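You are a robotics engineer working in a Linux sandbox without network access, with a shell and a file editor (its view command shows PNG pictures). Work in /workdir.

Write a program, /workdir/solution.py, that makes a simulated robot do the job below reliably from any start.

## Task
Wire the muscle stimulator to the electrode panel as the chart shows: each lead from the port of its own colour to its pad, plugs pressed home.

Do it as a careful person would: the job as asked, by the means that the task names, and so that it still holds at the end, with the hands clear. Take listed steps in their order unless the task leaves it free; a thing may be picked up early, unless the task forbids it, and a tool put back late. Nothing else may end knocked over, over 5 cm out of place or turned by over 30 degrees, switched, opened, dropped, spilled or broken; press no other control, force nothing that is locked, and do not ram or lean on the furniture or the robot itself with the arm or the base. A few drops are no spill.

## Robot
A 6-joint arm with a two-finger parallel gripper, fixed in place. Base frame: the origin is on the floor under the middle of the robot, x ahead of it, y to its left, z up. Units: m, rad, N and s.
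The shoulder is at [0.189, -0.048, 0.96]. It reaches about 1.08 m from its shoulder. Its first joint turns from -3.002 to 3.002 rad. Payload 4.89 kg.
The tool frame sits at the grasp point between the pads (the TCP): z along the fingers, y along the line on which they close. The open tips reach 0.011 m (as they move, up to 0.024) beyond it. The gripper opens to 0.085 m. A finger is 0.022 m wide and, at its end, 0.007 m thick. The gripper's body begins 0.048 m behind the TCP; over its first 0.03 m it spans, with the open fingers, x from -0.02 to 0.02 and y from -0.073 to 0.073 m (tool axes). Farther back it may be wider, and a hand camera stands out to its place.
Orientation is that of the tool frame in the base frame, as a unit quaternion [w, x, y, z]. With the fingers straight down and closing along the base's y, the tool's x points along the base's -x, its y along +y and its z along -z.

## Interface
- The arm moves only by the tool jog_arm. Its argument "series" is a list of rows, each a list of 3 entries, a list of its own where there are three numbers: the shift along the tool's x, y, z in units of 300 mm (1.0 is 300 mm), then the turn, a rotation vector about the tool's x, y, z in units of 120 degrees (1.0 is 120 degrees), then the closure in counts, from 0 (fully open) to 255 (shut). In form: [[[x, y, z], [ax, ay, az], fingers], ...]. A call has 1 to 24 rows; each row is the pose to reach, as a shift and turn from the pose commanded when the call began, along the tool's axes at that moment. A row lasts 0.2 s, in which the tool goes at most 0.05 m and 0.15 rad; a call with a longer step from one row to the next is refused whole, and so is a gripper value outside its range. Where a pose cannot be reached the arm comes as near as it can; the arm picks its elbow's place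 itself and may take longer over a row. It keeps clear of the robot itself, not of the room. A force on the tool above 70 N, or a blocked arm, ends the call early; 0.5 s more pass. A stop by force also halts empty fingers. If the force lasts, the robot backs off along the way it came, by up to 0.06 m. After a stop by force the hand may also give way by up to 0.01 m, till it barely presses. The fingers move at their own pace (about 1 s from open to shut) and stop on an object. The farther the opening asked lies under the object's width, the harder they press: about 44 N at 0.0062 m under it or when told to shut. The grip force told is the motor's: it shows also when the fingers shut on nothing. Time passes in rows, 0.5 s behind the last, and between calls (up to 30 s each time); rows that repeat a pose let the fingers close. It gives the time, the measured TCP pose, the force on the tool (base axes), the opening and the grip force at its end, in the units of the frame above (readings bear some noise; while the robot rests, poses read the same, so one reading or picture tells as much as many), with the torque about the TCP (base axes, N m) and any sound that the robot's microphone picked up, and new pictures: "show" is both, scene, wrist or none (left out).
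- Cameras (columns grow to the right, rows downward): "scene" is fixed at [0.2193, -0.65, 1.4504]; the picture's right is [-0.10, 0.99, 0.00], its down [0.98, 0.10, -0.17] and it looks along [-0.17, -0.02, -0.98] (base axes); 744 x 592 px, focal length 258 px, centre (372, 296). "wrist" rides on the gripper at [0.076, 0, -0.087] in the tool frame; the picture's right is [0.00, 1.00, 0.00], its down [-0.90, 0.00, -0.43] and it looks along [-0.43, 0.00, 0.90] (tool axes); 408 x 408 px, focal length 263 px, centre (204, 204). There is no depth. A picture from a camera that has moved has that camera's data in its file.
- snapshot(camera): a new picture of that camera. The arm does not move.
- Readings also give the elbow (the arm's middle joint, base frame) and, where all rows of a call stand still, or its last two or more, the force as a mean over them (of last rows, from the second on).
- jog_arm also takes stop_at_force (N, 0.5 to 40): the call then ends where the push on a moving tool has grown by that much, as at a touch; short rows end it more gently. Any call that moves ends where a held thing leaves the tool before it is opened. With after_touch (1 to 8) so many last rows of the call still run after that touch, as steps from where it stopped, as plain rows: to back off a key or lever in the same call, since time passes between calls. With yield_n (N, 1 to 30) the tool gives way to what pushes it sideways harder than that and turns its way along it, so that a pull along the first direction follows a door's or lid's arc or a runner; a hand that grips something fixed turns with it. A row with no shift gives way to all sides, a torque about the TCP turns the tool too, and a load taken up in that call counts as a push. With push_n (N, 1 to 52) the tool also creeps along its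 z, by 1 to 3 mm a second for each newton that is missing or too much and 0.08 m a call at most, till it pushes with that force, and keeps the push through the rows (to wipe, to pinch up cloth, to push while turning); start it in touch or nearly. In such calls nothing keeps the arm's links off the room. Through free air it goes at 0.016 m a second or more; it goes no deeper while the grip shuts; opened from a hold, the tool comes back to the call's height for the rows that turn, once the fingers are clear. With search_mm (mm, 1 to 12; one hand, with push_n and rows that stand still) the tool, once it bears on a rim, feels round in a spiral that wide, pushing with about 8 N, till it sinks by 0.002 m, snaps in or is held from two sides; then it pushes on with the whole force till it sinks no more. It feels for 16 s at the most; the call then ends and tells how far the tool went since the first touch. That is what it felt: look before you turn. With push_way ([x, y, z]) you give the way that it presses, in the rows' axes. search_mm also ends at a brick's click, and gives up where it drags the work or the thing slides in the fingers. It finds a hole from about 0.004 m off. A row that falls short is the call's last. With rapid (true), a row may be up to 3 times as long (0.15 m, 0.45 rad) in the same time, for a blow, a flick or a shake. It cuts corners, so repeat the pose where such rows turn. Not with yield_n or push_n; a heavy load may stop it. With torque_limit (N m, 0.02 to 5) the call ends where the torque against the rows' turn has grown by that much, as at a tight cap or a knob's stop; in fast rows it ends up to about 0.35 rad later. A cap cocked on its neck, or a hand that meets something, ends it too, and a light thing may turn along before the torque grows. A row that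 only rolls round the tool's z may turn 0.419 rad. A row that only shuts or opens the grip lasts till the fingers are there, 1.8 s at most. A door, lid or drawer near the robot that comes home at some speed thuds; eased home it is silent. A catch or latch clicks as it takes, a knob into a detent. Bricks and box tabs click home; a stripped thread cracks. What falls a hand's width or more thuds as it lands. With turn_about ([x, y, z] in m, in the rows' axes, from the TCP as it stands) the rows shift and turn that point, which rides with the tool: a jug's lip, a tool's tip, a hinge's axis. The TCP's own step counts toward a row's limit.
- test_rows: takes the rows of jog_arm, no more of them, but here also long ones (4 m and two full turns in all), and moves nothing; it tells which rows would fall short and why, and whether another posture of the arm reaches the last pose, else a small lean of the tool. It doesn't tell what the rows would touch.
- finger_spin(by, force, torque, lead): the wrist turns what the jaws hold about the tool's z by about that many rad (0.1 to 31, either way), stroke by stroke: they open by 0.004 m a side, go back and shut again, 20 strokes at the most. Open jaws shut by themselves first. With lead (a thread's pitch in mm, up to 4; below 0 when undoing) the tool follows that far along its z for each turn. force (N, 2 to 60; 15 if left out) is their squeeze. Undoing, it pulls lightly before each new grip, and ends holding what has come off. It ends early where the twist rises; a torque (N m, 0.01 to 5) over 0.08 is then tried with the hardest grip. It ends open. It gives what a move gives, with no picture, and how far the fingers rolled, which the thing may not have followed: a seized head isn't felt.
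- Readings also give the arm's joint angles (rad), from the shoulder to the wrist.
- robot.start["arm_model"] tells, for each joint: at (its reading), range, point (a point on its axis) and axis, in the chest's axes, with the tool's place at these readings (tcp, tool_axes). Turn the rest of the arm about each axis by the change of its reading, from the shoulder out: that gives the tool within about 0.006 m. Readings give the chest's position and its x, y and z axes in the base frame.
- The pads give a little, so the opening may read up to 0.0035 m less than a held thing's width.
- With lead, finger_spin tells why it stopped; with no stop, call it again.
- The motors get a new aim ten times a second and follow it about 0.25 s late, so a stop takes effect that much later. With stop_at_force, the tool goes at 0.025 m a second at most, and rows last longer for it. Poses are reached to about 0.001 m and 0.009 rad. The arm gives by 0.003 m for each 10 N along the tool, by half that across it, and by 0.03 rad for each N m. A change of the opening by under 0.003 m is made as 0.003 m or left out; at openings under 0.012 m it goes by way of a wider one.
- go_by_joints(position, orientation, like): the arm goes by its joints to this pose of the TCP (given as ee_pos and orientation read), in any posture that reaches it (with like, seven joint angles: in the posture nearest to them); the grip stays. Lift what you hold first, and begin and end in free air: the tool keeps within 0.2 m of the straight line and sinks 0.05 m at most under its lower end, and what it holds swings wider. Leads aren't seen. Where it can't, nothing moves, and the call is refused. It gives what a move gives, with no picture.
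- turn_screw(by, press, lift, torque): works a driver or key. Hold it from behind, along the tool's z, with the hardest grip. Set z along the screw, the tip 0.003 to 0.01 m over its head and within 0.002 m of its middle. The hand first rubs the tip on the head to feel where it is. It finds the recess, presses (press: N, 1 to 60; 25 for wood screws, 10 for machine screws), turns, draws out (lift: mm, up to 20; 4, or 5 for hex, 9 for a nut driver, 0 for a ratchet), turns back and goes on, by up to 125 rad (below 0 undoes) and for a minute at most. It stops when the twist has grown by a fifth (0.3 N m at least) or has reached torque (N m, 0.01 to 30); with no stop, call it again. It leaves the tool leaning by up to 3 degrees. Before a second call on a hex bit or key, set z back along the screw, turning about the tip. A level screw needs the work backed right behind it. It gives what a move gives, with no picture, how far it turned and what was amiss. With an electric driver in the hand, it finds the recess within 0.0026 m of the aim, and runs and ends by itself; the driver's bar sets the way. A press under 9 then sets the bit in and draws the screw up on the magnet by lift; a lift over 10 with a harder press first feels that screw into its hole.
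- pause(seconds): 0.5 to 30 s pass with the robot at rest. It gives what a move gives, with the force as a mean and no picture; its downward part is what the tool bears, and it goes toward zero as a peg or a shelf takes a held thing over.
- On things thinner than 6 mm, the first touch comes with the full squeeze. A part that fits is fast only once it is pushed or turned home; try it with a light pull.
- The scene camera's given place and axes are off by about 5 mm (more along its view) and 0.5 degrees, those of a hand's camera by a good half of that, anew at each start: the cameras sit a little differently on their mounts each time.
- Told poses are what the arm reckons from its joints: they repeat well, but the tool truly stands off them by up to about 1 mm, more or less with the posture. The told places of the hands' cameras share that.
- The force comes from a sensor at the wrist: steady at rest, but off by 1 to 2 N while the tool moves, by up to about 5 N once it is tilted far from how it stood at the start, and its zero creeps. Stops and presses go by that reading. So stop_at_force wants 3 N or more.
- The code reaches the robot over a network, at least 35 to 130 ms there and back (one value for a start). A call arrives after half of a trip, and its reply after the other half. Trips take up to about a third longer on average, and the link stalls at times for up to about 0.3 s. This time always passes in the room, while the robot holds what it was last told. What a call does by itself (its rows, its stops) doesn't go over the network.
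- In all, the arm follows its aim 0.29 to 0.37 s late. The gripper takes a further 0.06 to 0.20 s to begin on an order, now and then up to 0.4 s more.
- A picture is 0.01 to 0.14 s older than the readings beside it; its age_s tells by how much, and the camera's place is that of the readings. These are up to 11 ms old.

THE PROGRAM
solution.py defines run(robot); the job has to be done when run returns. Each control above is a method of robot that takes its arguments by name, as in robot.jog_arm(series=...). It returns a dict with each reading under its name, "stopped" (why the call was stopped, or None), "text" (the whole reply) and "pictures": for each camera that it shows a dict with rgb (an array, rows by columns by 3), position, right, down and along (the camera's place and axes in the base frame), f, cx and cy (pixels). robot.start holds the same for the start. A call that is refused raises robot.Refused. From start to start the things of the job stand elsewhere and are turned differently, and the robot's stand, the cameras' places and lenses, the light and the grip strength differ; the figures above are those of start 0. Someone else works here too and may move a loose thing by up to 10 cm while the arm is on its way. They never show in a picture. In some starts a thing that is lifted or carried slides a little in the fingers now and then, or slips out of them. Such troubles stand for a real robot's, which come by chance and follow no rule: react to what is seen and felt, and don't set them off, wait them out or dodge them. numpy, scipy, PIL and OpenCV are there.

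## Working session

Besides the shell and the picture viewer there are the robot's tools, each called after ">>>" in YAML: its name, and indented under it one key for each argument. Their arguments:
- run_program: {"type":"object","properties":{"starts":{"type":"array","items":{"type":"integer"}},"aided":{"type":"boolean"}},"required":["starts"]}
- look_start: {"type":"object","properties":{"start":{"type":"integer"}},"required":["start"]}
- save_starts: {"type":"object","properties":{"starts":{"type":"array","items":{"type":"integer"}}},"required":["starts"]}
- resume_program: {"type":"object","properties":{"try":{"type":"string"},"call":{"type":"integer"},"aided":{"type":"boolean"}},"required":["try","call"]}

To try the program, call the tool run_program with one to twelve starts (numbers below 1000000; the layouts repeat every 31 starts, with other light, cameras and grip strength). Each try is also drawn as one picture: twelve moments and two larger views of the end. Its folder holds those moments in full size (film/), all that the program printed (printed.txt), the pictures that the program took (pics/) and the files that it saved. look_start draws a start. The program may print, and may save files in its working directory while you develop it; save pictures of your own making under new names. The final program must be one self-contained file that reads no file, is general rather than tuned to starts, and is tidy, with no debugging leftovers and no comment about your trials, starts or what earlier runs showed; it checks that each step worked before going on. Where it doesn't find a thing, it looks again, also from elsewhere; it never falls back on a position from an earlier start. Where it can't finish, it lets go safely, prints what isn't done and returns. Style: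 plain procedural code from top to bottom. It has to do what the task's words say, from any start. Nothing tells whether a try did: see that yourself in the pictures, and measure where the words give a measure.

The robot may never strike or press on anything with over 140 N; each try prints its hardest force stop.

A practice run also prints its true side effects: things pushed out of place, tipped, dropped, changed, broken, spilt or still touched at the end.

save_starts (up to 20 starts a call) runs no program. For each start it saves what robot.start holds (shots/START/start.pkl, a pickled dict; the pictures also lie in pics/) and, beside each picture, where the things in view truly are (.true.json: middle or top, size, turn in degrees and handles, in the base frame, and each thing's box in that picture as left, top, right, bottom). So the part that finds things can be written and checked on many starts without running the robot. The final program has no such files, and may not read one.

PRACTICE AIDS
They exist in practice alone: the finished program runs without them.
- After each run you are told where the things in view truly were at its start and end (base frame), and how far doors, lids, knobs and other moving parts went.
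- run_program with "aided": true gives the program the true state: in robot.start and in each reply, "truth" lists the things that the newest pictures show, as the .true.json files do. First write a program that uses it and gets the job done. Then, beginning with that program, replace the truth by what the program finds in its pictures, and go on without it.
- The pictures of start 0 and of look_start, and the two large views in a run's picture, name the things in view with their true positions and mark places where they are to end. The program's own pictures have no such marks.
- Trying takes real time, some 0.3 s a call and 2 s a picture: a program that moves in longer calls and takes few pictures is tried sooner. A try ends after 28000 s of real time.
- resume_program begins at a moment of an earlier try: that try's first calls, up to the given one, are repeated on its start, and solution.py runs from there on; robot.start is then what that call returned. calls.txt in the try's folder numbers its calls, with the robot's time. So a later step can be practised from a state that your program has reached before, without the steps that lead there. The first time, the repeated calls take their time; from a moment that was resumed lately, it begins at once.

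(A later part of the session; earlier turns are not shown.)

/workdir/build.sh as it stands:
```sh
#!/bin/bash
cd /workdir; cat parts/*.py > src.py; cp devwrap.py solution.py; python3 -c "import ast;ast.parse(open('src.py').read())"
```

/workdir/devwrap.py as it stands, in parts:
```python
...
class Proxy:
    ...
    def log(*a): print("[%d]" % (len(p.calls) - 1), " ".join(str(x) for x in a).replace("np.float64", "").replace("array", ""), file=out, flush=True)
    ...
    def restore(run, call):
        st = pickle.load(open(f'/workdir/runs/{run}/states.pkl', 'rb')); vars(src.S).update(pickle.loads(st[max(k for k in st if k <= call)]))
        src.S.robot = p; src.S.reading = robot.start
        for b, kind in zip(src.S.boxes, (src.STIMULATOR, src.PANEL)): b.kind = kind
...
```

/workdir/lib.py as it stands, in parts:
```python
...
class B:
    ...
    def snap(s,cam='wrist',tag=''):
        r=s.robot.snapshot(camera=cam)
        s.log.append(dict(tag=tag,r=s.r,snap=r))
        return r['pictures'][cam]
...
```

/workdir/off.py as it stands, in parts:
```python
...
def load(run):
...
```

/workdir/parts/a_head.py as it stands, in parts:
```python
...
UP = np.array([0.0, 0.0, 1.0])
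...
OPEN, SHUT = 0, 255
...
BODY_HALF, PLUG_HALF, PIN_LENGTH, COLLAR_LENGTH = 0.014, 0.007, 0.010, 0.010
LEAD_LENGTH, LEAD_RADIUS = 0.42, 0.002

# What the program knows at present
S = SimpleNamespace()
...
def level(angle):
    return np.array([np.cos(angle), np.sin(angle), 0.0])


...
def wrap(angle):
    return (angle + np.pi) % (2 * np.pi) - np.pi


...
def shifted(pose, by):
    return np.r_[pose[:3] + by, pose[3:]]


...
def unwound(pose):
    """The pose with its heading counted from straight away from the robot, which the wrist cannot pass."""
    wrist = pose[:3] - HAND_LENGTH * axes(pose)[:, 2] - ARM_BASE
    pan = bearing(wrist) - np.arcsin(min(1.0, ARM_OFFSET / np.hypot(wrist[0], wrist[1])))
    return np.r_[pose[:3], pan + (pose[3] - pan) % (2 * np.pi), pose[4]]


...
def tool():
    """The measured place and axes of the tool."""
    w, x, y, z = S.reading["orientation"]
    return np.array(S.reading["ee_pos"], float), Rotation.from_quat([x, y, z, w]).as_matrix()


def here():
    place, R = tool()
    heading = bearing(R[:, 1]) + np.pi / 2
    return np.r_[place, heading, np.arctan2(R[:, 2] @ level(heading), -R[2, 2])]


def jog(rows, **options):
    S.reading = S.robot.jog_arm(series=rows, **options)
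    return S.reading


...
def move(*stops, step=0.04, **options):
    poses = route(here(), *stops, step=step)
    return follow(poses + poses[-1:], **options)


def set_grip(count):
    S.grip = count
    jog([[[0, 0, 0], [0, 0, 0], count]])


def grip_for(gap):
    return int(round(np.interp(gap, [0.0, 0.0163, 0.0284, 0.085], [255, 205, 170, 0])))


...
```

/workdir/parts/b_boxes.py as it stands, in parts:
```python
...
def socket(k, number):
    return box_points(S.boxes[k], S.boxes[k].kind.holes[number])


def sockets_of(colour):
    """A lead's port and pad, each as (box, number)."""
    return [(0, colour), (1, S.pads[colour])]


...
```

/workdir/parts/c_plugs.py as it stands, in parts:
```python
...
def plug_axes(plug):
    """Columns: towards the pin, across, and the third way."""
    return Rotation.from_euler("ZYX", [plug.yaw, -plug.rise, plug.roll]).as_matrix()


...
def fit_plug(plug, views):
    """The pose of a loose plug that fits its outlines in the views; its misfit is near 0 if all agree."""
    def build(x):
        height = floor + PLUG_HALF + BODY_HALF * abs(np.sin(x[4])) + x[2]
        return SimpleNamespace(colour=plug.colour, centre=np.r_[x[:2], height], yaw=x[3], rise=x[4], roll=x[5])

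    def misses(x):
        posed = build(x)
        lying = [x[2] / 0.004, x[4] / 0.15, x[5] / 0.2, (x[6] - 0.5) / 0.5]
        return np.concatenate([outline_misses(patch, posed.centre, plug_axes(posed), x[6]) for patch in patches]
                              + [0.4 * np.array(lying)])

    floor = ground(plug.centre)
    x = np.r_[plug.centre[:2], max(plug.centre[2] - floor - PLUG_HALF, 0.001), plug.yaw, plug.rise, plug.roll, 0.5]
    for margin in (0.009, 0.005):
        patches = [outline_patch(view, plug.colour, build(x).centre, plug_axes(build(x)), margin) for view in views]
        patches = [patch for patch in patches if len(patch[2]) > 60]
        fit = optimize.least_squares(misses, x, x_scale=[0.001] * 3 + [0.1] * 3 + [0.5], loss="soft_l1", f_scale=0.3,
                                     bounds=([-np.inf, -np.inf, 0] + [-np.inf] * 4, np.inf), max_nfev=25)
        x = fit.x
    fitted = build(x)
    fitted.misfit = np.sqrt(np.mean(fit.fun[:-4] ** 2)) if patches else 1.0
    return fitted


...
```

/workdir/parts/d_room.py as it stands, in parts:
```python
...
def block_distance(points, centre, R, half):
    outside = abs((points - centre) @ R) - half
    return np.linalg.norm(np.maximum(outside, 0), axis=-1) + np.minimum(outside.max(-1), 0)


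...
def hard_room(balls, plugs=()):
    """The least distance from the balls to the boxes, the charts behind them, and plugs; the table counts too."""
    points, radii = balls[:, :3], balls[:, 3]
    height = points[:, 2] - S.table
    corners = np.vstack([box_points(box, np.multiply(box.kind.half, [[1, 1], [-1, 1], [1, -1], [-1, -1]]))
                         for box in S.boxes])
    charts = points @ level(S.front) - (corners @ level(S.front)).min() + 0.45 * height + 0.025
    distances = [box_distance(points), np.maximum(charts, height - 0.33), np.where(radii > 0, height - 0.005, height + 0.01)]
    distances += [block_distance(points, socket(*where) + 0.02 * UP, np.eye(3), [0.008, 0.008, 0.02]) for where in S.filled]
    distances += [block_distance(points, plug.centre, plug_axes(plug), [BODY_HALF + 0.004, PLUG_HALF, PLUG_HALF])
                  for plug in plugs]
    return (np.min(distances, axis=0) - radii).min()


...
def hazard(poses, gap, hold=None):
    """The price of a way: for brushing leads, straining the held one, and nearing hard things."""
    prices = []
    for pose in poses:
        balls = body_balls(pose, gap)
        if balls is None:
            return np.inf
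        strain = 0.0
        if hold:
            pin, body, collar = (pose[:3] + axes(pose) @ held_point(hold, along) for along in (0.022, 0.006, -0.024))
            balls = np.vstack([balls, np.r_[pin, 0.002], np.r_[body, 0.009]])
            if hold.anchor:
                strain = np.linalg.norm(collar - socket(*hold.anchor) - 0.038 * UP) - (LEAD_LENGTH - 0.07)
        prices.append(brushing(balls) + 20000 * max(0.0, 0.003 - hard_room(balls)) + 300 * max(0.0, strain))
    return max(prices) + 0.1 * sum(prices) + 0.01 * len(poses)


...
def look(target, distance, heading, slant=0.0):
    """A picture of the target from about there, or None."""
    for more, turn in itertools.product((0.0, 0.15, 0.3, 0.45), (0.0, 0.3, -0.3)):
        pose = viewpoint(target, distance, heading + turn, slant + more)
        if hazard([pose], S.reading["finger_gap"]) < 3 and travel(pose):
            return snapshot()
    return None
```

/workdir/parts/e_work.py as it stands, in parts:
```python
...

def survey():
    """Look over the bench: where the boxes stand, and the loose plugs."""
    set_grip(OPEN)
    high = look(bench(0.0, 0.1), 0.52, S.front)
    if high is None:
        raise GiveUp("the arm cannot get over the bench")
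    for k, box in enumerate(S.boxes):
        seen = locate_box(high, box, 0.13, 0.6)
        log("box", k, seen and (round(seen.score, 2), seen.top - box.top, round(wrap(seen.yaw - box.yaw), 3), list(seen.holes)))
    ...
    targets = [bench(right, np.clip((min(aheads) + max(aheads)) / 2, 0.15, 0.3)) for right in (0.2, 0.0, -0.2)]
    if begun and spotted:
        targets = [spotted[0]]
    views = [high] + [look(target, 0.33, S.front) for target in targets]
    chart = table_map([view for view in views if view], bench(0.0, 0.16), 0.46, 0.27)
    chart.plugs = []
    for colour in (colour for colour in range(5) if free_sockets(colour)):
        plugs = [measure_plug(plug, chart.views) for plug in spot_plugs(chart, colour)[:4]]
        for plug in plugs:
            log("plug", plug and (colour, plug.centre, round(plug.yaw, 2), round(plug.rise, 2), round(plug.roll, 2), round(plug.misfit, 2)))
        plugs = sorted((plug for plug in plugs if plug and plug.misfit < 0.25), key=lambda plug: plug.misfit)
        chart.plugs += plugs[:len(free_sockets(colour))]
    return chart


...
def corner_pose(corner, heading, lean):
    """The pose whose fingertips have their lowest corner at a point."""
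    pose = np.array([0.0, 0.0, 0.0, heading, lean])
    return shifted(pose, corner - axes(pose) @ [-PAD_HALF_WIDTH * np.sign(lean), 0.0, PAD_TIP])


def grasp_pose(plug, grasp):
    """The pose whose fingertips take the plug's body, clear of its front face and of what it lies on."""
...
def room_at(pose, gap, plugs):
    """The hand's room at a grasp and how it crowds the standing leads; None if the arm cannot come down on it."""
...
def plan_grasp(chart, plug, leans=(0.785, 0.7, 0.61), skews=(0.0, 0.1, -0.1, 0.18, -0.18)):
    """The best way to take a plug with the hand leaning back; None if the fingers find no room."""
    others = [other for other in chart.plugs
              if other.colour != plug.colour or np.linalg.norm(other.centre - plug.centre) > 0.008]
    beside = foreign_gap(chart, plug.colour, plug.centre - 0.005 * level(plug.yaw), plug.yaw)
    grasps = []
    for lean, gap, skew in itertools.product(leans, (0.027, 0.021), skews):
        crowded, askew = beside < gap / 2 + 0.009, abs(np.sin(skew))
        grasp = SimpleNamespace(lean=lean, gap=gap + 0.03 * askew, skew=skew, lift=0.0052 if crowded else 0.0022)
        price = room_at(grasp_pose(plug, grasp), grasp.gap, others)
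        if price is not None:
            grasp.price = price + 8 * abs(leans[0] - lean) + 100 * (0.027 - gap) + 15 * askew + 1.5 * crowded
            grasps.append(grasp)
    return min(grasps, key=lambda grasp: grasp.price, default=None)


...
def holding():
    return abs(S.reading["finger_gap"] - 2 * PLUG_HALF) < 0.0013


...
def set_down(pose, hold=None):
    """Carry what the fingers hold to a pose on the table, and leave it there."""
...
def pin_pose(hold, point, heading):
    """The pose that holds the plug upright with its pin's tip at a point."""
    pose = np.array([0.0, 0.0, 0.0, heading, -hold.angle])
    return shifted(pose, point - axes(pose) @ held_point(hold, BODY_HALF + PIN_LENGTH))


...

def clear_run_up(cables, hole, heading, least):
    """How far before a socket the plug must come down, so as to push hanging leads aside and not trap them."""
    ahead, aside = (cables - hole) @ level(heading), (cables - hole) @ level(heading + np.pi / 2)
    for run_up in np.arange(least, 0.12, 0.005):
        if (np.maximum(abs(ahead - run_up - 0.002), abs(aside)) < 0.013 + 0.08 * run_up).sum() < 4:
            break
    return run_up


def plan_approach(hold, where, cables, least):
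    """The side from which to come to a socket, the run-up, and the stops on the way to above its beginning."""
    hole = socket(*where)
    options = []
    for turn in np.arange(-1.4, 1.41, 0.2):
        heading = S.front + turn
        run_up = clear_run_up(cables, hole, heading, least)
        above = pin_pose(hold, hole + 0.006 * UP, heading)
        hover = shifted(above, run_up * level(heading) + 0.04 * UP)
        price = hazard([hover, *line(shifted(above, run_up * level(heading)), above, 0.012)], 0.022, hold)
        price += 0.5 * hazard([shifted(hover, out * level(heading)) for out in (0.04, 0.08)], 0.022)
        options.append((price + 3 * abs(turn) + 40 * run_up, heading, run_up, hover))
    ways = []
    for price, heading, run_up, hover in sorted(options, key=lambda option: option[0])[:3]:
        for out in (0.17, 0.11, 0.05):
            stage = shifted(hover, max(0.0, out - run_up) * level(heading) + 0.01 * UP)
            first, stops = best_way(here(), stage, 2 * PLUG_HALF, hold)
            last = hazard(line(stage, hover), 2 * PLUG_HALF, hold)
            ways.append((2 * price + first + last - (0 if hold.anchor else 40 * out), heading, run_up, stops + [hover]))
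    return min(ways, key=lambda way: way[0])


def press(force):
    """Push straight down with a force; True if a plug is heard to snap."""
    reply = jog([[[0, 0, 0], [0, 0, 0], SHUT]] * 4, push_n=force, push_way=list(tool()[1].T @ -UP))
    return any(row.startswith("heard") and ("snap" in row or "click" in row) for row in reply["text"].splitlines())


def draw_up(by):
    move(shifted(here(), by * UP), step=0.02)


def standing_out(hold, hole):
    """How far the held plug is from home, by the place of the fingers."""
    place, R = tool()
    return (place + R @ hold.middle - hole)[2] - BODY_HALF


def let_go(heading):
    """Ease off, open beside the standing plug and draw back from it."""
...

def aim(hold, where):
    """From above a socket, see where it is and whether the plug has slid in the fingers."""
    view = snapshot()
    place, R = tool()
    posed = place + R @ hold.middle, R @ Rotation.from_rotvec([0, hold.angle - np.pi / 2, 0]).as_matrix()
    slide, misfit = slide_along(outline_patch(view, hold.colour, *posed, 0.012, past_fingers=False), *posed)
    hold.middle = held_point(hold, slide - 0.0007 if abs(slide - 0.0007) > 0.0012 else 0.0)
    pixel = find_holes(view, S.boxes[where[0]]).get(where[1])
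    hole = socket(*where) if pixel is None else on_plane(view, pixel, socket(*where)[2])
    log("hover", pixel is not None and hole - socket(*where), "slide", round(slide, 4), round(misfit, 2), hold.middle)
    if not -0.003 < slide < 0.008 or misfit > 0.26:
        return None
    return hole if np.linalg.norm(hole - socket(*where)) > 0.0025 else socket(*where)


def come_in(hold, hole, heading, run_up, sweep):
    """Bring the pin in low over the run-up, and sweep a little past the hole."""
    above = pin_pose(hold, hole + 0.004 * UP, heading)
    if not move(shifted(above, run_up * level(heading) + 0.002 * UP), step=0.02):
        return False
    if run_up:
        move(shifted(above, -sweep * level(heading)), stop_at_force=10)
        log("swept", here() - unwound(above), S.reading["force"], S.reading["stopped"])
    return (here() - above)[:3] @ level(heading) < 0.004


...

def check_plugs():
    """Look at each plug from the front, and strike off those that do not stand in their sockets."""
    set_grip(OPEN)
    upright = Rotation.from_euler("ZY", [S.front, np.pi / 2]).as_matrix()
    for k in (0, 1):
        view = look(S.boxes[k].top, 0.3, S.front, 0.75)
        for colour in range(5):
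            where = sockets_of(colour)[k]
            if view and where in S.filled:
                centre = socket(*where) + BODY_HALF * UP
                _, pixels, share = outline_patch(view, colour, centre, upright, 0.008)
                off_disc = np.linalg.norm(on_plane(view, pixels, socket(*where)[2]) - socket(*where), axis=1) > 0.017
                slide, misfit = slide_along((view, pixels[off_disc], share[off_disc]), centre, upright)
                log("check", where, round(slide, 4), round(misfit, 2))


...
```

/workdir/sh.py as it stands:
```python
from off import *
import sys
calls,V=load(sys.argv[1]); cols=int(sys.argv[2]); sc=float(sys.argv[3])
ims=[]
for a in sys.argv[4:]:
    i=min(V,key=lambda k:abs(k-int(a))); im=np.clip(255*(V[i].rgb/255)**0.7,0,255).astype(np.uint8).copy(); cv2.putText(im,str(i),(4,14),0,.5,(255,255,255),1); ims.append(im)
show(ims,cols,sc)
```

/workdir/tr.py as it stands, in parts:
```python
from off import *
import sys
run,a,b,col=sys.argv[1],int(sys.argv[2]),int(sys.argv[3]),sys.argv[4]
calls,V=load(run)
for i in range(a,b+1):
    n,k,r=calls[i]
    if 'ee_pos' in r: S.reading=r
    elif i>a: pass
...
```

```bash
cd /workdir && python3 tr.py 013_start10 366 381 green | cut -c1-260; python3 sh.py 013_start10 3 1.3 356 368 379 381; python3 - <<'E'
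from PIL import Image
im=Image.open('/workdir/runs/013_start10/film.png'); print(im.size)
E
```

```text
366 jog_ {'series': 4} [ 0.495 -0.378  0.827  2.664  0.775] F [-0.9, 1.9, -1.0] gap 0.0136 ([0.481, -0.37, 0.807], 90, array([-3.,  0., 26.])) [] 
367 jog_ {'series': 20} [ 0.536 -0.466  0.857  1.534 -0.784] F [0.0, -1.0, -0.8] gap 0.0136 ([0.534, -0.487, 0.841], 1, array([-3., -1., 26.])) [] 
368 snap {} [ 0.536 -0.466  0.857  1.534 -0.784] F None gap None ([0.534, -0.487, 0.841], 1, array([-3., -1., 26.])) [] 
369 jog_ {'series': 4} [ 0.534 -0.467  0.816  1.535 -0.773] F [-0.5, -1.4, -0.5] gap 0.0136 ([0.533, -0.488, 0.8], 2, array([-4., -1., 26.])) [] 
370 jog_ {'series': 2, 'stop_at_force': 10} [ 0.534 -0.49   0.815  1.532 -0.784] F [-0.2, -0.9, -0.8] gap 0.0136 ([0.533, -0.511, 0.798], 1, array([-3., -1., 27.])) [] 
371 jog_ {'series': 3} [ 0.534 -0.482  0.813  1.533 -0.782] F [-0.6, -1.9, -1.0] gap 0.0136 ([0.533, -0.503, 0.797], 1, array([-4., -1., 27.])) [] 
372 jog_ {'series': 4, 'push_n': 14} [ 0.534 -0.482  0.807  1.525 -0.788] F [-4.1, -1.0, 8.6] gap 0.0136 ([0.533, -0.502, 0.791], 2, array([-3., -0., 26.])) [] 
373 jog_ {'series': 4, 'push_n': 28} [ 0.534 -0.48   0.801  1.526 -0.803] F [-2.6, 2.0, 20.9] gap 0.0136 ([0.533, -0.501, 0.788], 1, array([-5., -0., 24.])) ['heard: snap'] 
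374 jog_ {'series': 4, 'push_n': 2} [ 0.534 -0.481  0.803  1.525 -0.782] F [-3.4, 1.3, 4.7] gap 0.0136 ([0.533, -0.501, 0.79], 0, array([-5., -0., 24.])) [] 
375 jog_ {'series': 1} [ 0.534 -0.481  0.803  1.525 -0.784] F [-0.4, -0.9, -0.6] gap 0.0237 ([0.533, -0.501, 0.79], 0, array([-5., -0., 24.])) [] 
376 jog_ {'series': 7} [ 0.538 -0.382  0.841  1.525 -0.784] F [-0.2, -1.8, -0.8] gap 0.0237 ([0.533, -0.501, 0.79], 0, array([-48.,   0., 120.])) [] 
377 jog_ {'series': 1} [ 0.538 -0.382  0.842  1.525 -0.784] F [0.0, -1.2, -0.6] gap 0.0853 ([0.533, -0.501, 0.79], 0, array([-48.,   0., 121.])) [] 
378 jog_ {'series': 8} [ 0.742 -0.419  0.966  1.533 -0.524] F [-0.3, -0.5, -0.5] gap 0.0853 ([0.824, -0.515, 0.799], 1, array([  3.,  87., 191.])) [] 
379 snap {} [ 0.742 -0.419  0.966  1.533 -0.524] F None gap None ([0.824, -0.515, 0.799], 1, array([  3.,  87., 191.])) [] 
380 jog_ {'series': 9} [ 0.458 -0.432  0.953  1.534 -0.522] F [0.9, -0.8, -0.3] gap 0.0853 ([0.533, -0.501, 0.79], 0, array([ 24.,  77., 175.])) [] 
381 snap {} [ 0.458 -0.432  0.953  1.534 -0.522] F None gap None ([0.533, -0.501, 0.79], 0, array([ 24.,  77., 175.])) [] 
(1280, 1000)
```

View /workdir/v/a.png

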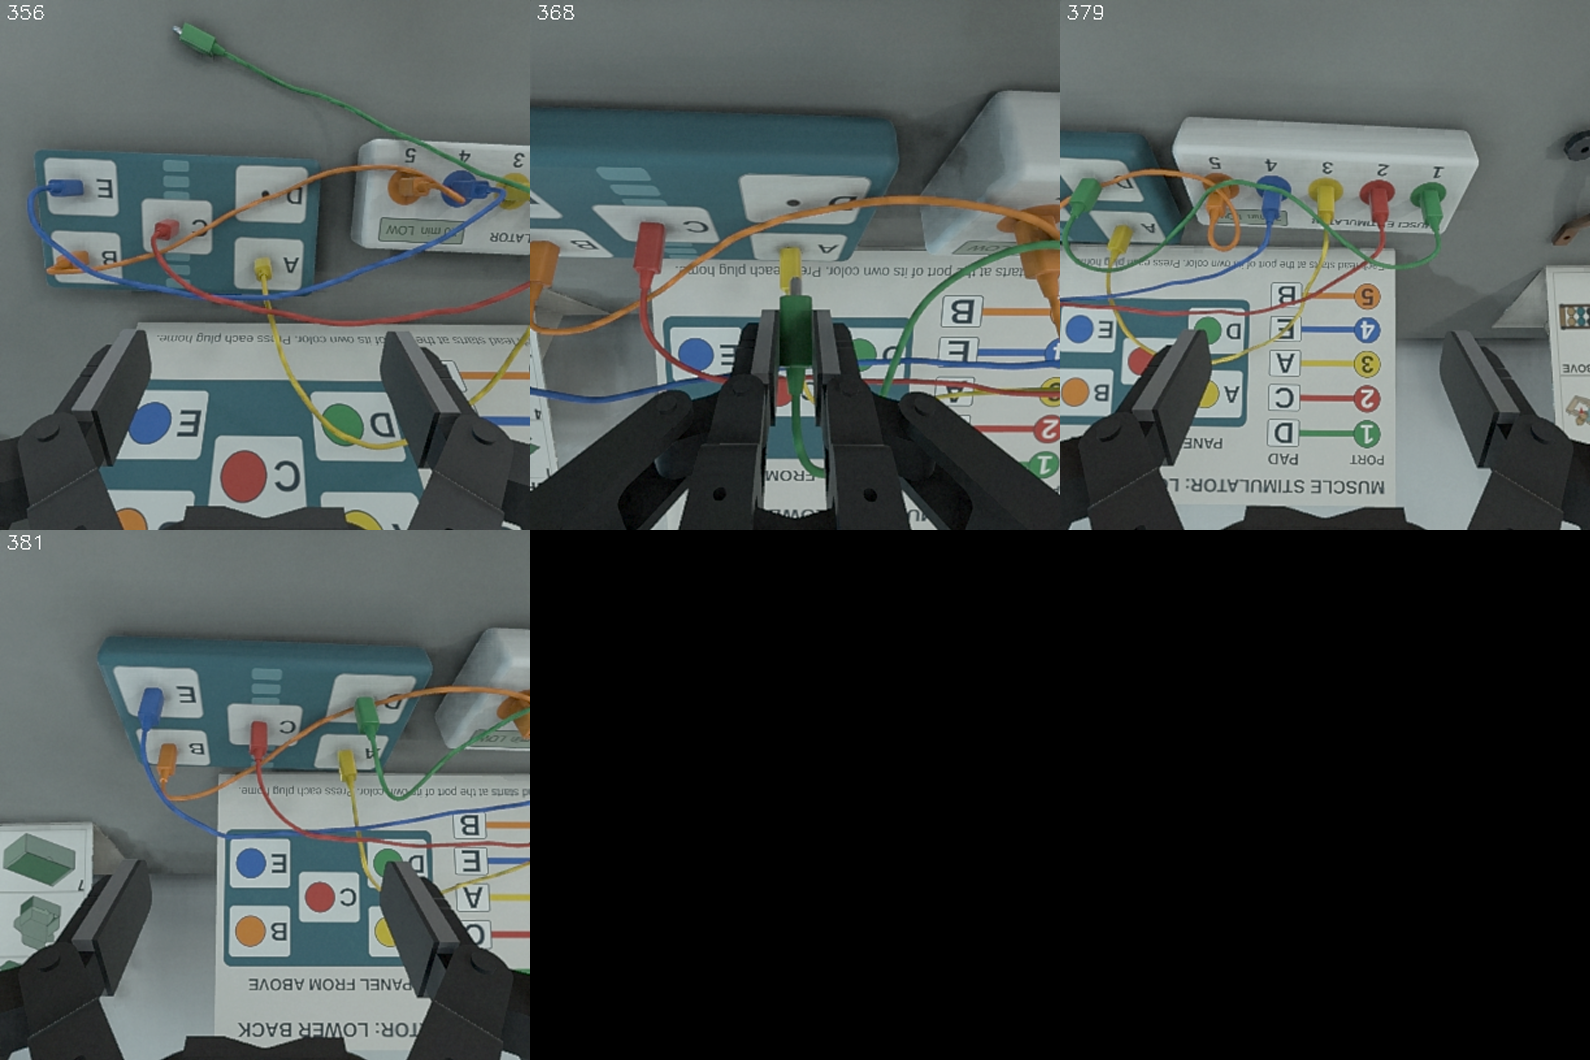

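```bash
cd /workdir && for r in runs/01*; do echo $r $(grep -m1 '] gap' $r/log.txt | cut -d' ' -f4) $(grep -o 'run-up [0-9.]*' $r/log.txt | cut -d' ' -f2 | tr '\n' ' '); done; python3 - <<'E'
import glob,pickle,re,numpy as np
names=['green','red','yellow','blue','orange']
for d in sorted(glob.glob('/workdir/runs/01[13]*')):
    calls=pickle.load(open(d+'/calls.pkl','rb')); L=open(d+'/log.txt').read().splitlines(); col=None; out=[]; last=None
    for l in L:
        m=re.match(r'\[(\d+)\] CHOICE (\d)',l)
        if m: col=int(m.group(2))
        m=re.match(r'\[(\d+)\] refit \[(.*?)\] (\S+) (\S+) (\S+) (\S+) (\d)',l)
        if m:
            i=int(m.group(1)); c=np.array(m.group(2).split(),float)
            ts=[t for t in calls[i][2].get('truth',[]) if names[col]+' plug' in t['name']]
            if ts:
                t=min(ts,key=lambda t:np.linalg.norm(np.array(t['centre'])-c))
                last=(float(m.group(4)),round(np.radians(t.get('tilt',0)-90),2),round(1000*(c[2]-t['centre'][2]),1),round(t['centre'][2],3))
        if '] gap' in l and last: out.append(last)
    print(d.split('/')[-1],' '.join('%.2f/%.2f(%+.0f,%.3f)'%o for o in out))
print(t)
E
```

```text
runs/010_start0 43.9
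runs/010_start24 37.0
runs/011_start0 43.5 0.0 0.0 0.035 0.06 0.0
runs/011_start10
runs/011_start28 36.4 0.0 0.0 0.0 0.0 0.0 0.0 0.0 0.0 0.0 0.0
runs/011_start5 40.4 0.0 0.0 0.0 0.0 0.0 0.0 0.0 0.0 0.0 0.0
runs/012_start0
runs/013_start0 43.5 0.0 0.0 0.0 0.0
runs/013_start1 31.2 0.0 0.0 0.0 0.0 0.0 0.0 0.0 0.0 0.0 0.0
runs/013_start10 27.8 0.0 0.0 0.0 0.0 0.0 0.0 0.0 0.0 0.005 0.0 0.015
runs/013_start2 25.7 0.0 0.0 0.0 0.0 0.0 0.0 0.0 0.0 0.0 0.0
011_start0 0.00/0.00(-0,0.747) 0.10/0.00(+1,0.747) -0.00/-0.03(-2,0.749)
011_start10 
011_start28 -0.04/0.00(+1,0.747) 0.00/0.00(+1,0.747) 0.01/0.00(+1,0.747) -0.02/0.00(+1,0.747) -0.02/0.00(+1,0.747) 0.00/0.00(+1,0.747) 0.00/-0.02(+1,0.747) -0.08/0.00(+2,0.747) -0.02/0.00(+1,0.747) 0.01/0.00(+1,0.747)
011_start5 -0.01/0.00(+1,0.747) 0.07/-0.03(-1,0.749) -0.00/0.00(+0,0.747) -0.00/0.00(+0,0.747) 0.00/0.00(-0,0.747) 0.00/0.00(+0,0.747) -0.06/0.00(+1,0.747) 0.04/0.00(+1,0.747) -0.02/-0.12(-3,0.750) -0.08/-0.12(-2,0.750) -0.04/0.00(+0,0.747) -0.06/0.00(+1,0.747) -0.00/0.00(+0,0.747)
013_start0 0.00/0.00(-1,0.747) 0.15/0.00(+1,0.747) 0.08/0.00(+0,0.747) 0.07/-0.02(+0,0.747) 0.02/0.00(+1,0.760)
013_start1 0.03/0.00(+0,0.747) 0.00/0.00(-0,0.747) 0.05/0.00(+1,0.747) 0.00/0.00(-0,0.747) -0.01/0.00(+0,0.747) 0.01/0.00(+0,0.747) -0.00/0.00(-0,0.747) -0.06/0.00(+1,0.747) -0.00/0.00(-0,0.747) 0.00/0.00(+0,0.747)
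013_start10 -0.03/0.00(+0,0.747) 0.01/0.00(+4,0.747) -0.01/0.00(+0,0.747) -0.00/0.00(-0,0.747) -0.04/0.00(+0,0.747) 0.03/0.00(+1,0.747) 0.00/0.00(-0,0.747) 0.02/0.00(+0,0.747) -0.02/-0.09(+1,0.748) -0.04/0.00(+0,0.747) 0.01/0.00(-0,0.747) -0.01/0.00(-0,0.747)
013_start2 0.03/0.00(+0,0.747) -0.03/0.00(-0,0.747) -0.04/0.00(-0,0.747) 0.02/0.00(-0,0.747) 0.00/0.00(-1,0.747) -0.08/-0.02(+1,0.748) 0.01/0.00(-1,0.747) -0.02/0.00(-0,0.747) 0.00/0.00(-1,0.747) -0.00/0.00(-0,0.747) 0.00/0.00(-1,0.747)
{'name': 'orange plug', 'centre': [0.435, -0.295, 0.747], 'size': [0.014, 0.014, 0.048], 'yaw': 2.0, 'tilt': 90, 'foot_top_z': [0.74, 0.754]}
```

```bash
cd /workdir && grep -n -B12 -A22 GONE runs/013_start2/log.txt | cut -c1-170 | grep -v '] box'
```

```text
220-[264] approach 27.7 turn -0.0 run-up 0.0 2
221-[267] hover [0.0004 0.0006 0.    ] slide 0.0 0.18 [-0.0036  0.      0.025 ]
222-[270] probe 0 0 0.005 [-0.9, 6.3, 8.0]
223-[271] pushed -0.0003 True [-1.9, 8.1, 23.7] 0.0136
226-[279] plug (4, ([ 0.4741, -0.2954,  0.7465]), (1.54), (-0.01), (0.03), (0.1))
227-[279] plug (4, ([ 0.5939, -0.5333,  0.7506]), (2.36), (-0.25), (0.2), (0.36))
228-[279] plug (4, ([ 0.5267, -0.5023,  0.7891]), (-0.96), (0.4), (-0.21), (0.33))
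229-[279] plug (4, ([ 0.2261, -0.8473,  0.7475]), (4.74), (0.04), (0.01), (0.04))
230-[279] option 4 -112.6 namespace(lean=0.785, gap=(0.03237088720277473), skew=0.18, lift=0.0022, price=(2.685443601387363))
231-[279] CHOICE 4 (1, 1) (0.785, (0.032), 0.18, 0.0022, (2.7))
232:[285] PLUG HAS GONE
233-[286] FAILED
236-[296] plug (4, ([ 0.4738, -0.2953,  0.7464]), (1.54), (-0.0), (-0.14), (0.1))
237-[296] plug (4, ([ 0.5475, -0.519 ,  0.7978]), (-0.65), (0.17), (0.28), (0.38))
238-[296] plug None
239-[296] option 4 -110.6 namespace(lean=0.61, gap=(0.026370887202774727), skew=-0.18, lift=0.0022, price=(8.165622274564207))
240-[296] CHOICE 4 (1, 1) (0.61, (0.026), -0.18, 0.0022, (8.2))
241-[296] shift namespace(lean=0.01, gap=(0.021), skew=0.0, lift=0.0022, price=(3.449889139989689))
242-[297] travel 1.2 3
243-[299] refit [ 0.4744 -0.2949  0.7465] 1.539 -0.0 -0.05 0.12 2
244-[302] refit [ 0.4744 -0.2947  0.7466] 1.54 -0.0 0.02 0.15 3
245-[305] gap 0.0136 25.6 [0.3, 0.6, 0.6]
246-[305] seat [ 0.0008 -0.      0.0193] 1.557
247-[306] place [-0.04   -0.0013 -0.0001  0.      0.    ]
250-[319] plug (4, ([ 0.4353, -0.2967,  0.7464]), (1.6), (-0.01), (-0.07), (0.1))
251-[319] plug (4, ([ 0.2268, -0.8454,  0.7472]), (4.76), (0.03), (0.01), (0.03))
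252-[319] plug (4, ([ 0.5439, -0.516 ,  0.7617]), (-0.53), (0.33), (-0.23), (0.39))
253-[319] plug (4, ([ 0.5962, -0.5173,  0.8113]), (0.37), (0.08), (-0.24), (0.41))
254-[319] option 4 -108.6 namespace(lean=0.785, gap=(0.03237088720277473), skew=0.18, lift=0.0022, price=(2.685443601387363))
```

```bash
cd /workdir && python3 sh.py 013_start2 3 1.2 277 279 284; python3 - <<'E'
import pickle
calls=pickle.load(open('/workdir/runs/013_start2/calls.pkl','rb'))
for t in calls[277][2]['truth']: print(t['name'],t.get('centre') or t.get('top'),t.get('size'))
E
```

```text
blue lead [0.574, -0.589, 0.854] None
blue plug [0.553, -0.416, 0.8] [0.014, 0.014, 0.048]
blue plug [0.52, -0.744, 0.786] [0.014, 0.014, 0.048]
yellow lead [0.626, -0.486, 0.842] None
yellow plug [0.55, -0.372, 0.799] [0.014, 0.014, 0.048]
yellow plug [0.561, -0.573, 0.786] [0.014, 0.014, 0.048]
green lead [0.576, -0.447, 0.849] None
green plug [0.547, -0.284, 0.799] [0.014, 0.014, 0.048]
green plug [0.5, -0.582, 0.787] [0.014, 0.014, 0.048]
orange lead [0.529, -0.457, 0.804] None
orange plug [0.474, -0.294, 0.747] [0.014, 0.014, 0.048]
orange plug [0.554, -0.46, 0.799] [0.014, 0.014, 0.048]
red lead [0.584, -0.502, 0.852] None
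red plug [0.549, -0.328, 0.799] [0.014, 0.014, 0.048]
red plug [0.541, -0.659, 0.786] [0.014, 0.014, 0.048]
muscle stimulator [0.558, -0.372, 0.762] [0.24, 0.09, 0.045]
```

View /workdir/v/a.png

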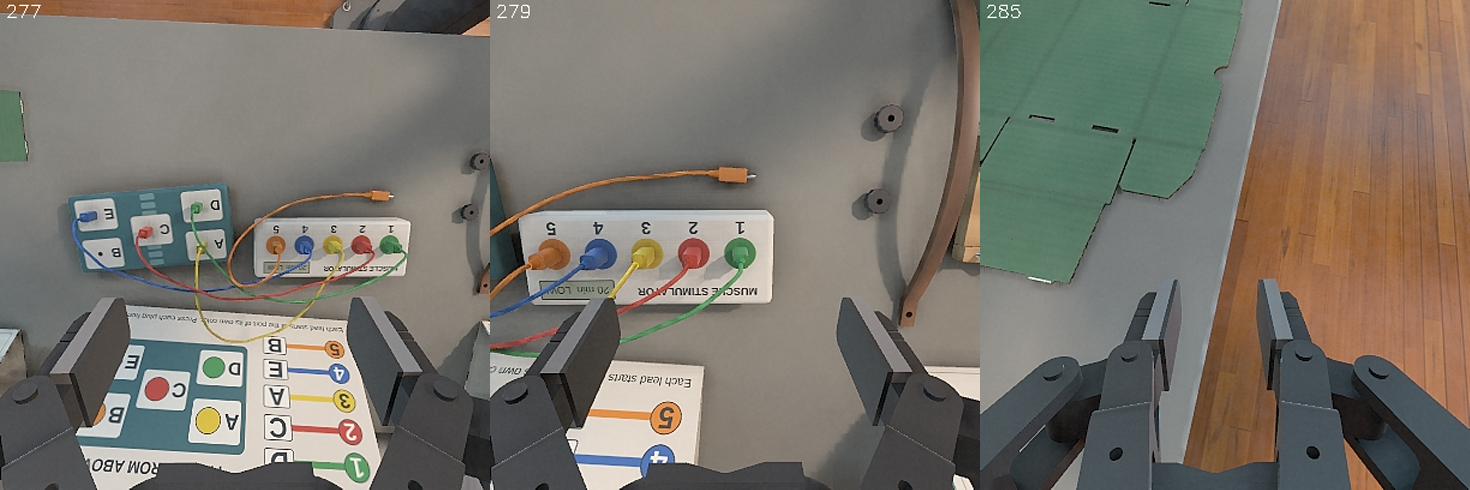

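```bash
cd /workdir && python3 - <<'E'
import re
p='parts/e_work.py'; s=open(p).read()
a=s.index('def press(force):'); b=s.index('def aim(hold, where):')
s=s[:a]+'''def press(force):
    """Push straight down with a force; True if a plug is heard to snap."""
    reply = jog([[[0, 0, 0], [0, 0, 0], S.grip]] * 4, push_n=force, push_way=list(tool()[1].T @ -UP))
    return any(row.startswith("heard") and ("snap" in row or "click" in row) for row in reply["text"].splitlines())


def draw_up(by):
    move(shifted(here(), by * UP), step=0.02)


def standing_out(hold, hole):
    """How far the held plug is from home, by the place of the fingers."""
    place, R = tool()
    return (place + R @ hold.middle - hole)[2] - BODY_HALF


'''+s[b:]
a=s.index('def come_in('); b=s.index('def check_plugs')
s=s[:a]+'''def come_in(hold, hole, heading, run_up):
    """Bring the pin in low over the run-up, to just above the hole."""
    above = pin_pose(hold, hole + 0.003 * UP, heading)
    if not move(shifted(above, run_up * level(heading) + 0.002 * UP), step=0.02):
        return False
    if run_up:
        move(above, stop_at_force=10)
        log("swept", here() - unwound(above), S.reading["force"], S.reading["stopped"])
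    return (here() - above)[:3] @ level(heading) < 0.004


def probe(hold, hole, heading):
    """Try the pin on and about the hole with light, straight pushes; True once it sinks in."""
    flats = []
    for ahead, aside in ((0, 0), (3, 0), (-3, 0), (6, 0), (-6, 0), (0, 2.5), (0, -2.5), (9, 0), (-9, 0), (0, 0)):
        flat = np.median(flats) if flats else PIN_LENGTH - 0.0006
        spot = hole + 0.001 * (ahead * level(heading) + aside * level(heading + np.pi / 2))
        above = pin_pose(hold, spot + (flat - PIN_LENGTH + 0.003) * UP, heading)
        if not move(above, above, step=0.02) or not holding():
            return False
        press(min(14.0, 0.5 * S.reading["grip_force"]))
        out = standing_out(hold, hole)
        log("probe", ahead, aside, round(out, 4), S.reading["force"])
        if out < flat - 0.0019:
            return holding()
        flats.append(out)
        draw_up(0.009)
    return False


def held_sideways(heading):
    """Whether the socket resists a slight sideways move of the plug, as it does once the pin is well in."""
    start, side = here(), level(heading + np.pi / 2)
    forces = []
    for by in (0.0015, -0.0015):
        move(shifted(start, by * side))
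        forces.append(S.reading["force"] @ side)
    move(start)
    log("sideways", forces)
    return forces[1] - forces[0] > 5


def press_shoulders(hole, heading, lean):
    """Press a standing plug down with the fingertips on its top; how far it stands out then, None if it is gone."""
    top = corner_pose(hole + 2 * BODY_HALF * UP, heading, lean)
    move(shifted(top, 0.009 * UP), step=0.02)
    set_grip(grip_for(0.0092))
    move(shifted(top, -0.003 * UP), stop_at_force=5)
    out = here()[2] - top[2]
    log("touch", round(out, 4), S.reading["finger_gap"], S.reading["force"])
    if out > -0.0025:
        snapped = press(32)
        log("loaded", round(here()[2] - top[2], 4), snapped, S.reading["force"], S.reading["finger_gap"])
        press(4)
        out = here()[2] - top[2]
        log("home", round(out, 4), S.reading["force"])
    draw_up(0.005)
    set_grip(grip_for(0.022))
    return out if out > -0.0025 else None


def comb(hole, heading, lean, way):
    """Draw the open fingertips past a standing plug's foot, to take out a lead that is caught under it."""
    start = corner_pose(hole - way * 0.011 * level(heading), heading, lean)
    move(shifted(start, 0.012 * UP), step=0.02)
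    move(shifted(start, -0.002 * UP), stop_at_force=4)
    log("COMB", way, here() - unwound(start), S.reading["force"])
    start[2] = here()[2] + 0.0015
    move(start, shifted(start, way * 0.027 * level(heading)), stop_at_force=12)
    log("combed", here() - unwound(start), S.reading["force"])


def press_home(hole, heading):
    """Let go of a plug that stands in its socket and press it home; False if it does not stay there."""
    side, lean = level(heading + np.pi / 2), here()[4]
    hole = hole + (here()[:3] - hole) @ side * side
    set_grip(grip_for(0.022))
    out = press_shoulders(hole, heading, lean)
    for way in (-1, 1, -1, 1):
        if out is None or out < HOME_WITHIN:
            break
        comb(hole, heading, lean, way)
        out = press_shoulders(hole, heading, lean)
    pose = here()
    move(shifted(pose, 0.025 * level(heading) + 0.005 * UP), shifted(pose, 0.1 * level(heading) + 0.015 * UP), step=0.025)
    return out is not None and out < HOME_WITHIN


def plug_in(hold, where, cables):
    """Carry the held plug to its socket and press it home; True if it sits there."""
    price, heading, run_up, stops = plan_approach(hold, where, cables)
    log("approach", round(price, 1), "turn", round(wrap(heading - S.front), 2), "run-up", round(run_up, 3), len(stops))
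    if price > 400 or not move(*stops, step=0.025) or not holding():
        log("CARRY STOPPED", S.reading["stopped"], S.reading["finger_gap"])
        return False
    hole = aim(hold, where)
    if hole is None:
        return False
    if come_in(hold, hole, heading, run_up) and probe(hold, hole, heading):
        snapped = press(26)
        log("pushed", round(standing_out(hold, hole), 4), snapped, S.reading["force"], S.reading["finger_gap"])
        press(2)
        if snapped or held_sideways(heading):
            return press_home(hole, heading)
    draw_up(0.022)
    move(shifted(here(), 0.025 * UP + 0.03 * level(heading)), step=0.02)
    return False


'''+s[b:]
s=s.replace('def clear_run_up(cables, hole, heading, least):','def clear_run_up(cables, hole, heading):').replace('np.arange(least, 0.12, 0.005)','np.arange(0.0, 0.12, 0.005)')
s=s.replace('def plan_approach(hold, where, cables, least):','def plan_approach(hold, where, cables):').replace('clear_run_up(cables, hole, heading, least)','clear_run_up(cables, hole, heading)')
s=s.replace('''        price = room_at(grasp_pose(plug, grasp), grasp.gap, others)
        if price is not None:
''','''        price = room_at(grasp_pose(plug, grasp), grasp.gap, others)
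        if price is not None and room_at(grasp_pose(plug, grasp), 2 * PLUG_HALF, others) is not None:
''')
s=s.replace('''plug and plug.misfit < 0.25), key''','''plug and plug.misfit < 0.25 and within_reach(plug)), key''')
s=s.replace('''def survey():''','''def within_reach(plug):
    """Whether a plug lies as near to its lead's other end, if that is plugged in, as the lead allows."""
    return all(np.linalg.norm(plug.centre - socket(*where)) < LEAD_LENGTH + 0.04
               for where in sockets_of(plug.colour) if where in S.filled)


def survey():''')
s=s.replace('''            if hold:
                set_down(hold.taken_at, hold)''','''            if hold and S.grip == SHUT:
                set_down(hold.taken_at, hold)''')
open(p,'w').write(s)
p='parts/a_head.py'; s=open(p).read()
s=s.replace("LEAD_LENGTH, LEAD_RADIUS = 0.42, 0.002\n","LEAD_LENGTH, LEAD_RADIUS = 0.42, 0.002\nHOME_WITHIN = 0.0017\n")
open(p,'w').write(s)
p='parts/c_plugs.py'; s=open(p).read()
s=s.replace("bounds=([-np.inf, -np.inf, 0] + [-np.inf] * 4, np.inf), max_nfev=25)","bounds=([-np.inf, -np.inf, 0] + [-np.inf] * 3 + [-1], [np.inf] * 6 + [2]), max_nfev=25)")
s=s.replace('''    fitted = build(x)
''','''    fitted = build(x)
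    fitted.rise *= fitted.rise ** 2 / (fitted.rise ** 2 + 0.17 ** 2)
''')
open(p,'w').write(s)
p='parts/d_room.py'; s=open(p).read()
s=s.replace('''    distances += [block_distance(points, plug.centre, plug_axes(plug), [BODY_HALF + 0.004, PLUG_HALF, PLUG_HALF])
                  for plug in plugs]
''','''    for plug in plugs:
        R = plug_axes(plug)
        distances += [block_distance(points, plug.centre, R, [BODY_HALF, PLUG_HALF, PLUG_HALF]),
                      block_distance(points, plug.centre - 0.004 * R[:, 0], R, [BODY_HALF + 0.014, 0.003, 0.003])]
''')
open(p,'w').write(s)
E
./build.sh
cat > exp_on.py <<'E'
restore('013_start10', 373)
S.grip = SHUT
where=(1,3); heading=here()[3]
press(2)
log('side', held_sideways(heading))
log('RESULT', press_home(socket(*where), heading))
set_grip(OPEN)
look(S.boxes[1].top, 0.25, S.front, 0.6)
E
```

```text
(no output)
```

>>> resume_program:
  try: "013_start10"
  call: 373
  aided: true

```text
start 10: the program ran to its end; ended at 650 s after 26 calls; force stops 0; side effects: none; picture: runs/014_start10/film.png
truly, at the start (base frame, m): blue lead middle [0.544, -0.285, 0.743]; blue plug middle [0.776, -0.284, 0.747], turned -158.0 degrees; blue plug middle [0.313, -0.285, 0.747], turned 159.0 degrees; yellow lead middle [0.683, -0.328, 0.743]; yellow plug middle [0.914, -0.325, 0.747], turned 161.0 degrees; yellow plug middle [0.451, -0.332, 0.747], turned 179.0 degrees; green lead middle [0.611, -0.359, 0.743]; green plug middle [0.843, -0.361, 0.747], turned -150.0 degrees; green plug middle [0.379, -0.358, 0.747], turned 167.0 degrees; orange lead middle [0.677, -0.436, 0.744]; orange plug middle [0.902, -0.488, 0.747], turned 172.0 degrees; orange plug middle [0.449, -0.402, 0.747],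 turned 160.0 degrees; red lead middle [0.601, -0.413, 0.743]; red plug middle [0.819, -0.426, 0.747], turned -158.0 degrees; red plug middle [0.382, -0.427, 0.747], turned -133.0 degrees; back electrode panel middle [0.453, -0.526, 0.756], turned 176.0 degrees
truly, at the end (base frame, m): blue lead middle [0.522, -0.538, 0.85]; blue plug middle [0.693, -0.504, 0.799], turned -93.0 degrees; blue plug middle [0.369, -0.489, 0.786], turned 87.0 degrees; yellow lead middle [0.634, -0.602, 0.861]; yellow plug middle [0.737, -0.507, 0.799], turned -92.0 degrees; yellow plug middle [0.528, -0.564, 0.788], turned 98.0 degrees; green lead middle [0.667, -0.509, 0.825]; green plug middle [0.824, -0.515, 0.799], turned -92.0 degrees; green plug middle [0.532, -0.501, 0.786], turned 83.0 degrees; orange lead middle [0.535, -0.523, 0.803]; orange plug middle [0.649, -0.5, 0.8], turned -92.0 degrees; orange plug middle [0.365, -0.551, 0.786], turned -92.0 degrees; red lead middle [0.612, -0.559, 0.853]; red plug middle [0.78, -0.511, 0.799], turned -93.0 degrees; red plug middle [0.448, -0.527, 0.786], turned 77.0 degrees; back electrode panel middle [0.453, -0.526, 0.756], turned 176.0 degrees
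truly, parts that move: green mailer left inner wall turns from 90 (shut) to 0 (open) degrees: 0 at the start, 0 to 0 on the way, 0 at the end
```

```bash
cd /workdir && cat runs/014_start10/log.txt; python3 tr.py 014_start10 1 26 green | cut -c1-230
```

```text
[4] sideways [(-1.4452584683481653), (1.1188566882069209)]
[4] side False
[8] touch 0.0031 0.0099 [-0.7, -0.7, -0.5]
[9] loaded 0.0006 False [-5.7, 2.3, 27.4] 0.0108
[10] home 0.0026 [-1.3, -0.8, 1.3]
[14] COMB -1 [ 0.0005 -0.0001  0.0002 -0.0044 -0.0058] [-0.4, -1.5, 0.5]
[15] combed [-0.001  -0.0274  0.0002 -0.0026  0.0049] [-0.2, -0.9, -0.8]
[18] touch 0.0018 0.0099 [-0.6, -1.3, -1.0]
[19] loaded -0.0017 False [-2.0, -3.8, 28.0] 0.0216
[20] home 0.0 [-0.4, -1.2, 0.0]
[23] RESULT True
[24] travel 1.9 3
[26] real time 70 cpu 1
1 jog_ {'series': 4, 'push_n': 2} [ 0.534 -0.481  0.803  1.525 -0.784] F [-3.3, 0.8, 5.1] gap 0.0136 ([0.533, -0.501, 0.79], 0, array([-5., -0., 24.])) [] 
2 jog_ {'series': 2} [ 0.534 -0.481  0.803  1.53  -0.78 ] F [1.5, 1.2, 5.8] gap 0.0136 ([0.533, -0.501, 0.79], 1, array([-5.,  0., 24.])) [] 
3 jog_ {'series': 2} [ 0.534 -0.481  0.803  1.522 -0.784] F [-1.0, 2.7, 5.4] gap 0.0136 ([0.533, -0.501, 0.79], 1, array([-5., -0., 24.])) [] 
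4 jog_ {'series': 2} [ 0.534 -0.481  0.803  1.528 -0.789] F [-1.7, 0.1, 5.5] gap 0.0136 ([0.533, -0.501, 0.79], 0, array([-5.,  0., 24.])) [] 
5 jog_ {'series': 1} [ 0.534 -0.481  0.803  1.528 -0.789] F [-0.3, -1.7, -0.9] gap 0.0224 ([0.533, -0.501, 0.79], 0, array([-5.,  0., 24.])) [] 
6 jog_ {'series': 3} [ 0.534 -0.494  0.831  1.527 -0.781] F [-0.2, -1.4, -1.4] gap 0.0224 ([0.533, -0.501, 0.79], 0, array([24., -0., 34.])) [] 
7 jog_ {'series': 1} [ 0.534 -0.494  0.831  1.527 -0.781] F [-0.1, -1.4, -1.4] gap 0.0092 ([0.533, -0.501, 0.79], 0, array([24., -0., 34.])) [] 
8 jog_ {'series': 2, 'stop_at_force': 5} [ 0.533 -0.493  0.828  1.527 -0.79 ] F [-0.7, -0.7, -0.5] gap 0.0099 ([0.532, -0.501, 0.789], 1, array([22., -1., 33.])) [] stopped in row 2: the force on the tool changed by
9 jog_ {'series': 4, 'push_n': 32} [ 0.533 -0.493  0.825  1.521 -0.81 ] F [-5.7, 2.3, 27.4] gap 0.0108 ([0.532, -0.501, 0.788], 3, array([21., -1., 32.])) [] 
10 jog_ {'series': 4, 'push_n': 4} [ 0.534 -0.494  0.827  1.524 -0.796] F [-1.3, -0.8, 1.3] gap 0.0099 ([0.532, -0.501, 0.789], 1, array([22., -1., 32.])) [] stopped in row 4: the held thing left the tool; th
11 jog_ {'series': 2} [ 0.534 -0.493  0.831  1.526 -0.794] F [-0.3, -0.8, -1.1] gap 0.0099 ([0.532, -0.5, 0.789], 3, array([25., -2., 34.])) [] 
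12 jog_ {'series': 1} [ 0.534 -0.493  0.831  1.526 -0.794] F [-0.1, -1.2, -1.1] gap 0.022 ([0.532, -0.5, 0.789], 3, array([25., -2., 34.])) [] 
13 jog_ {'series': 3} [ 0.534 -0.482  0.808  1.525 -0.785] F [-0.3, -1.2, -0.4] gap 0.022 ([0.532, -0.5, 0.789], 3, array([ 1., -1., 26.])) [] 
14 jog_ {'series': 2, 'stop_at_force': 4} [ 0.534 -0.482  0.797  1.522 -0.794] F [-0.4, -1.5, 0.5] gap 0.022 ([0.532, -0.5, 0.789], 3, array([-7., -1., 18.])) [] stopped in row 2: the force on the tool changed by
15 jog_ {'series': 3, 'stop_at_force': 12} [ 0.533 -0.509  0.798  1.524 -0.784] F [-0.2, -0.9, -0.8] gap 0.022 ([0.532, -0.5, 0.789], 3, array([13., -1.,  0.])) [] 
16 jog_ {'series': 3} [ 0.533 -0.492  0.833  1.53  -0.787] F [-0.3, -1.9, -1.3] gap 0.022 ([0.532, -0.5, 0.789], 3, array([26., -1., 37.])) [] 
17 jog_ {'series': 1} [ 0.533 -0.492  0.833  1.53  -0.787] F [-0.3, -1.8, -1.1] gap 0.0097 ([0.532, -0.5, 0.789], 3, array([26., -1., 37.])) [] 
18 jog_ {'series': 2, 'stop_at_force': 5} [ 0.533 -0.493  0.826  1.531 -0.788] F [-0.6, -1.3, -1.0] gap 0.0099 ([0.532, -0.501, 0.788], 3, array([22., -0., 33.])) [] stopped in row 2: the force on the tool changed by
19 jog_ {'series': 4, 'push_n': 32} [ 0.533 -0.494  0.823  1.525 -0.818] F [-2.0, -3.8, 28.0] gap 0.0216 ([0.532, -0.501, 0.786], 0, array([22., -1., 30.])) [] 
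20 jog_ {'series': 4, 'push_n': 4} [ 0.534 -0.494  0.824  1.529 -0.796] F [-0.4, -1.2, 0.0] gap 0.0099 ([0.532, -0.501, 0.786], 1, array([22., -1., 32.])) [] stopped in row 4: the held thing left the tool; th
21 jog_ {'series': 2} [ 0.534 -0.494  0.829  1.527 -0.796] F [0.0, -1.3, -1.1] gap 0.0088 ([0.532, -0.501, 0.786], 0, array([26., -2., 35.])) [] 
22 jog_ {'series': 1} [ 0.534 -0.494  0.829  1.527 -0.796] F [0.0, -1.1, -0.9] gap 0.022 ([0.532, -0.501, 0.786], 0, array([26., -2., 35.])) [] 
23 jog_ {'series': 7} [ 0.538 -0.394  0.844  1.527 -0.796] F [-0.2, -1.7, -1.2] gap 0.022 ([0.532, -0.501, 0.786], 0, array([-33.,  -2., 117.])) [] 
24 jog_ {'series': 1} [ 0.538 -0.394  0.844  1.528 -0.795] F [-0.4, -1.5, -0.9] gap 0.0853 ([0.532, -0.501, 0.786], 0, array([-33.,  -1., 117.])) [] 
25 jog_ {'series': 12} [ 0.456 -0.488  0.925  1.535 -0.377] F [-0.4, 0.1, -0.1] gap 0.0853 ([0.532, -0.501, 0.786], 0, array([ 42.,  76., 133.])) [] 
26 snap {} [ 0.456 -0.488  0.925  1.535 -0.377] F None gap None ([0.532, -0.501, 0.786], 0, array([ 42.,  76., 133.])) [] 
```

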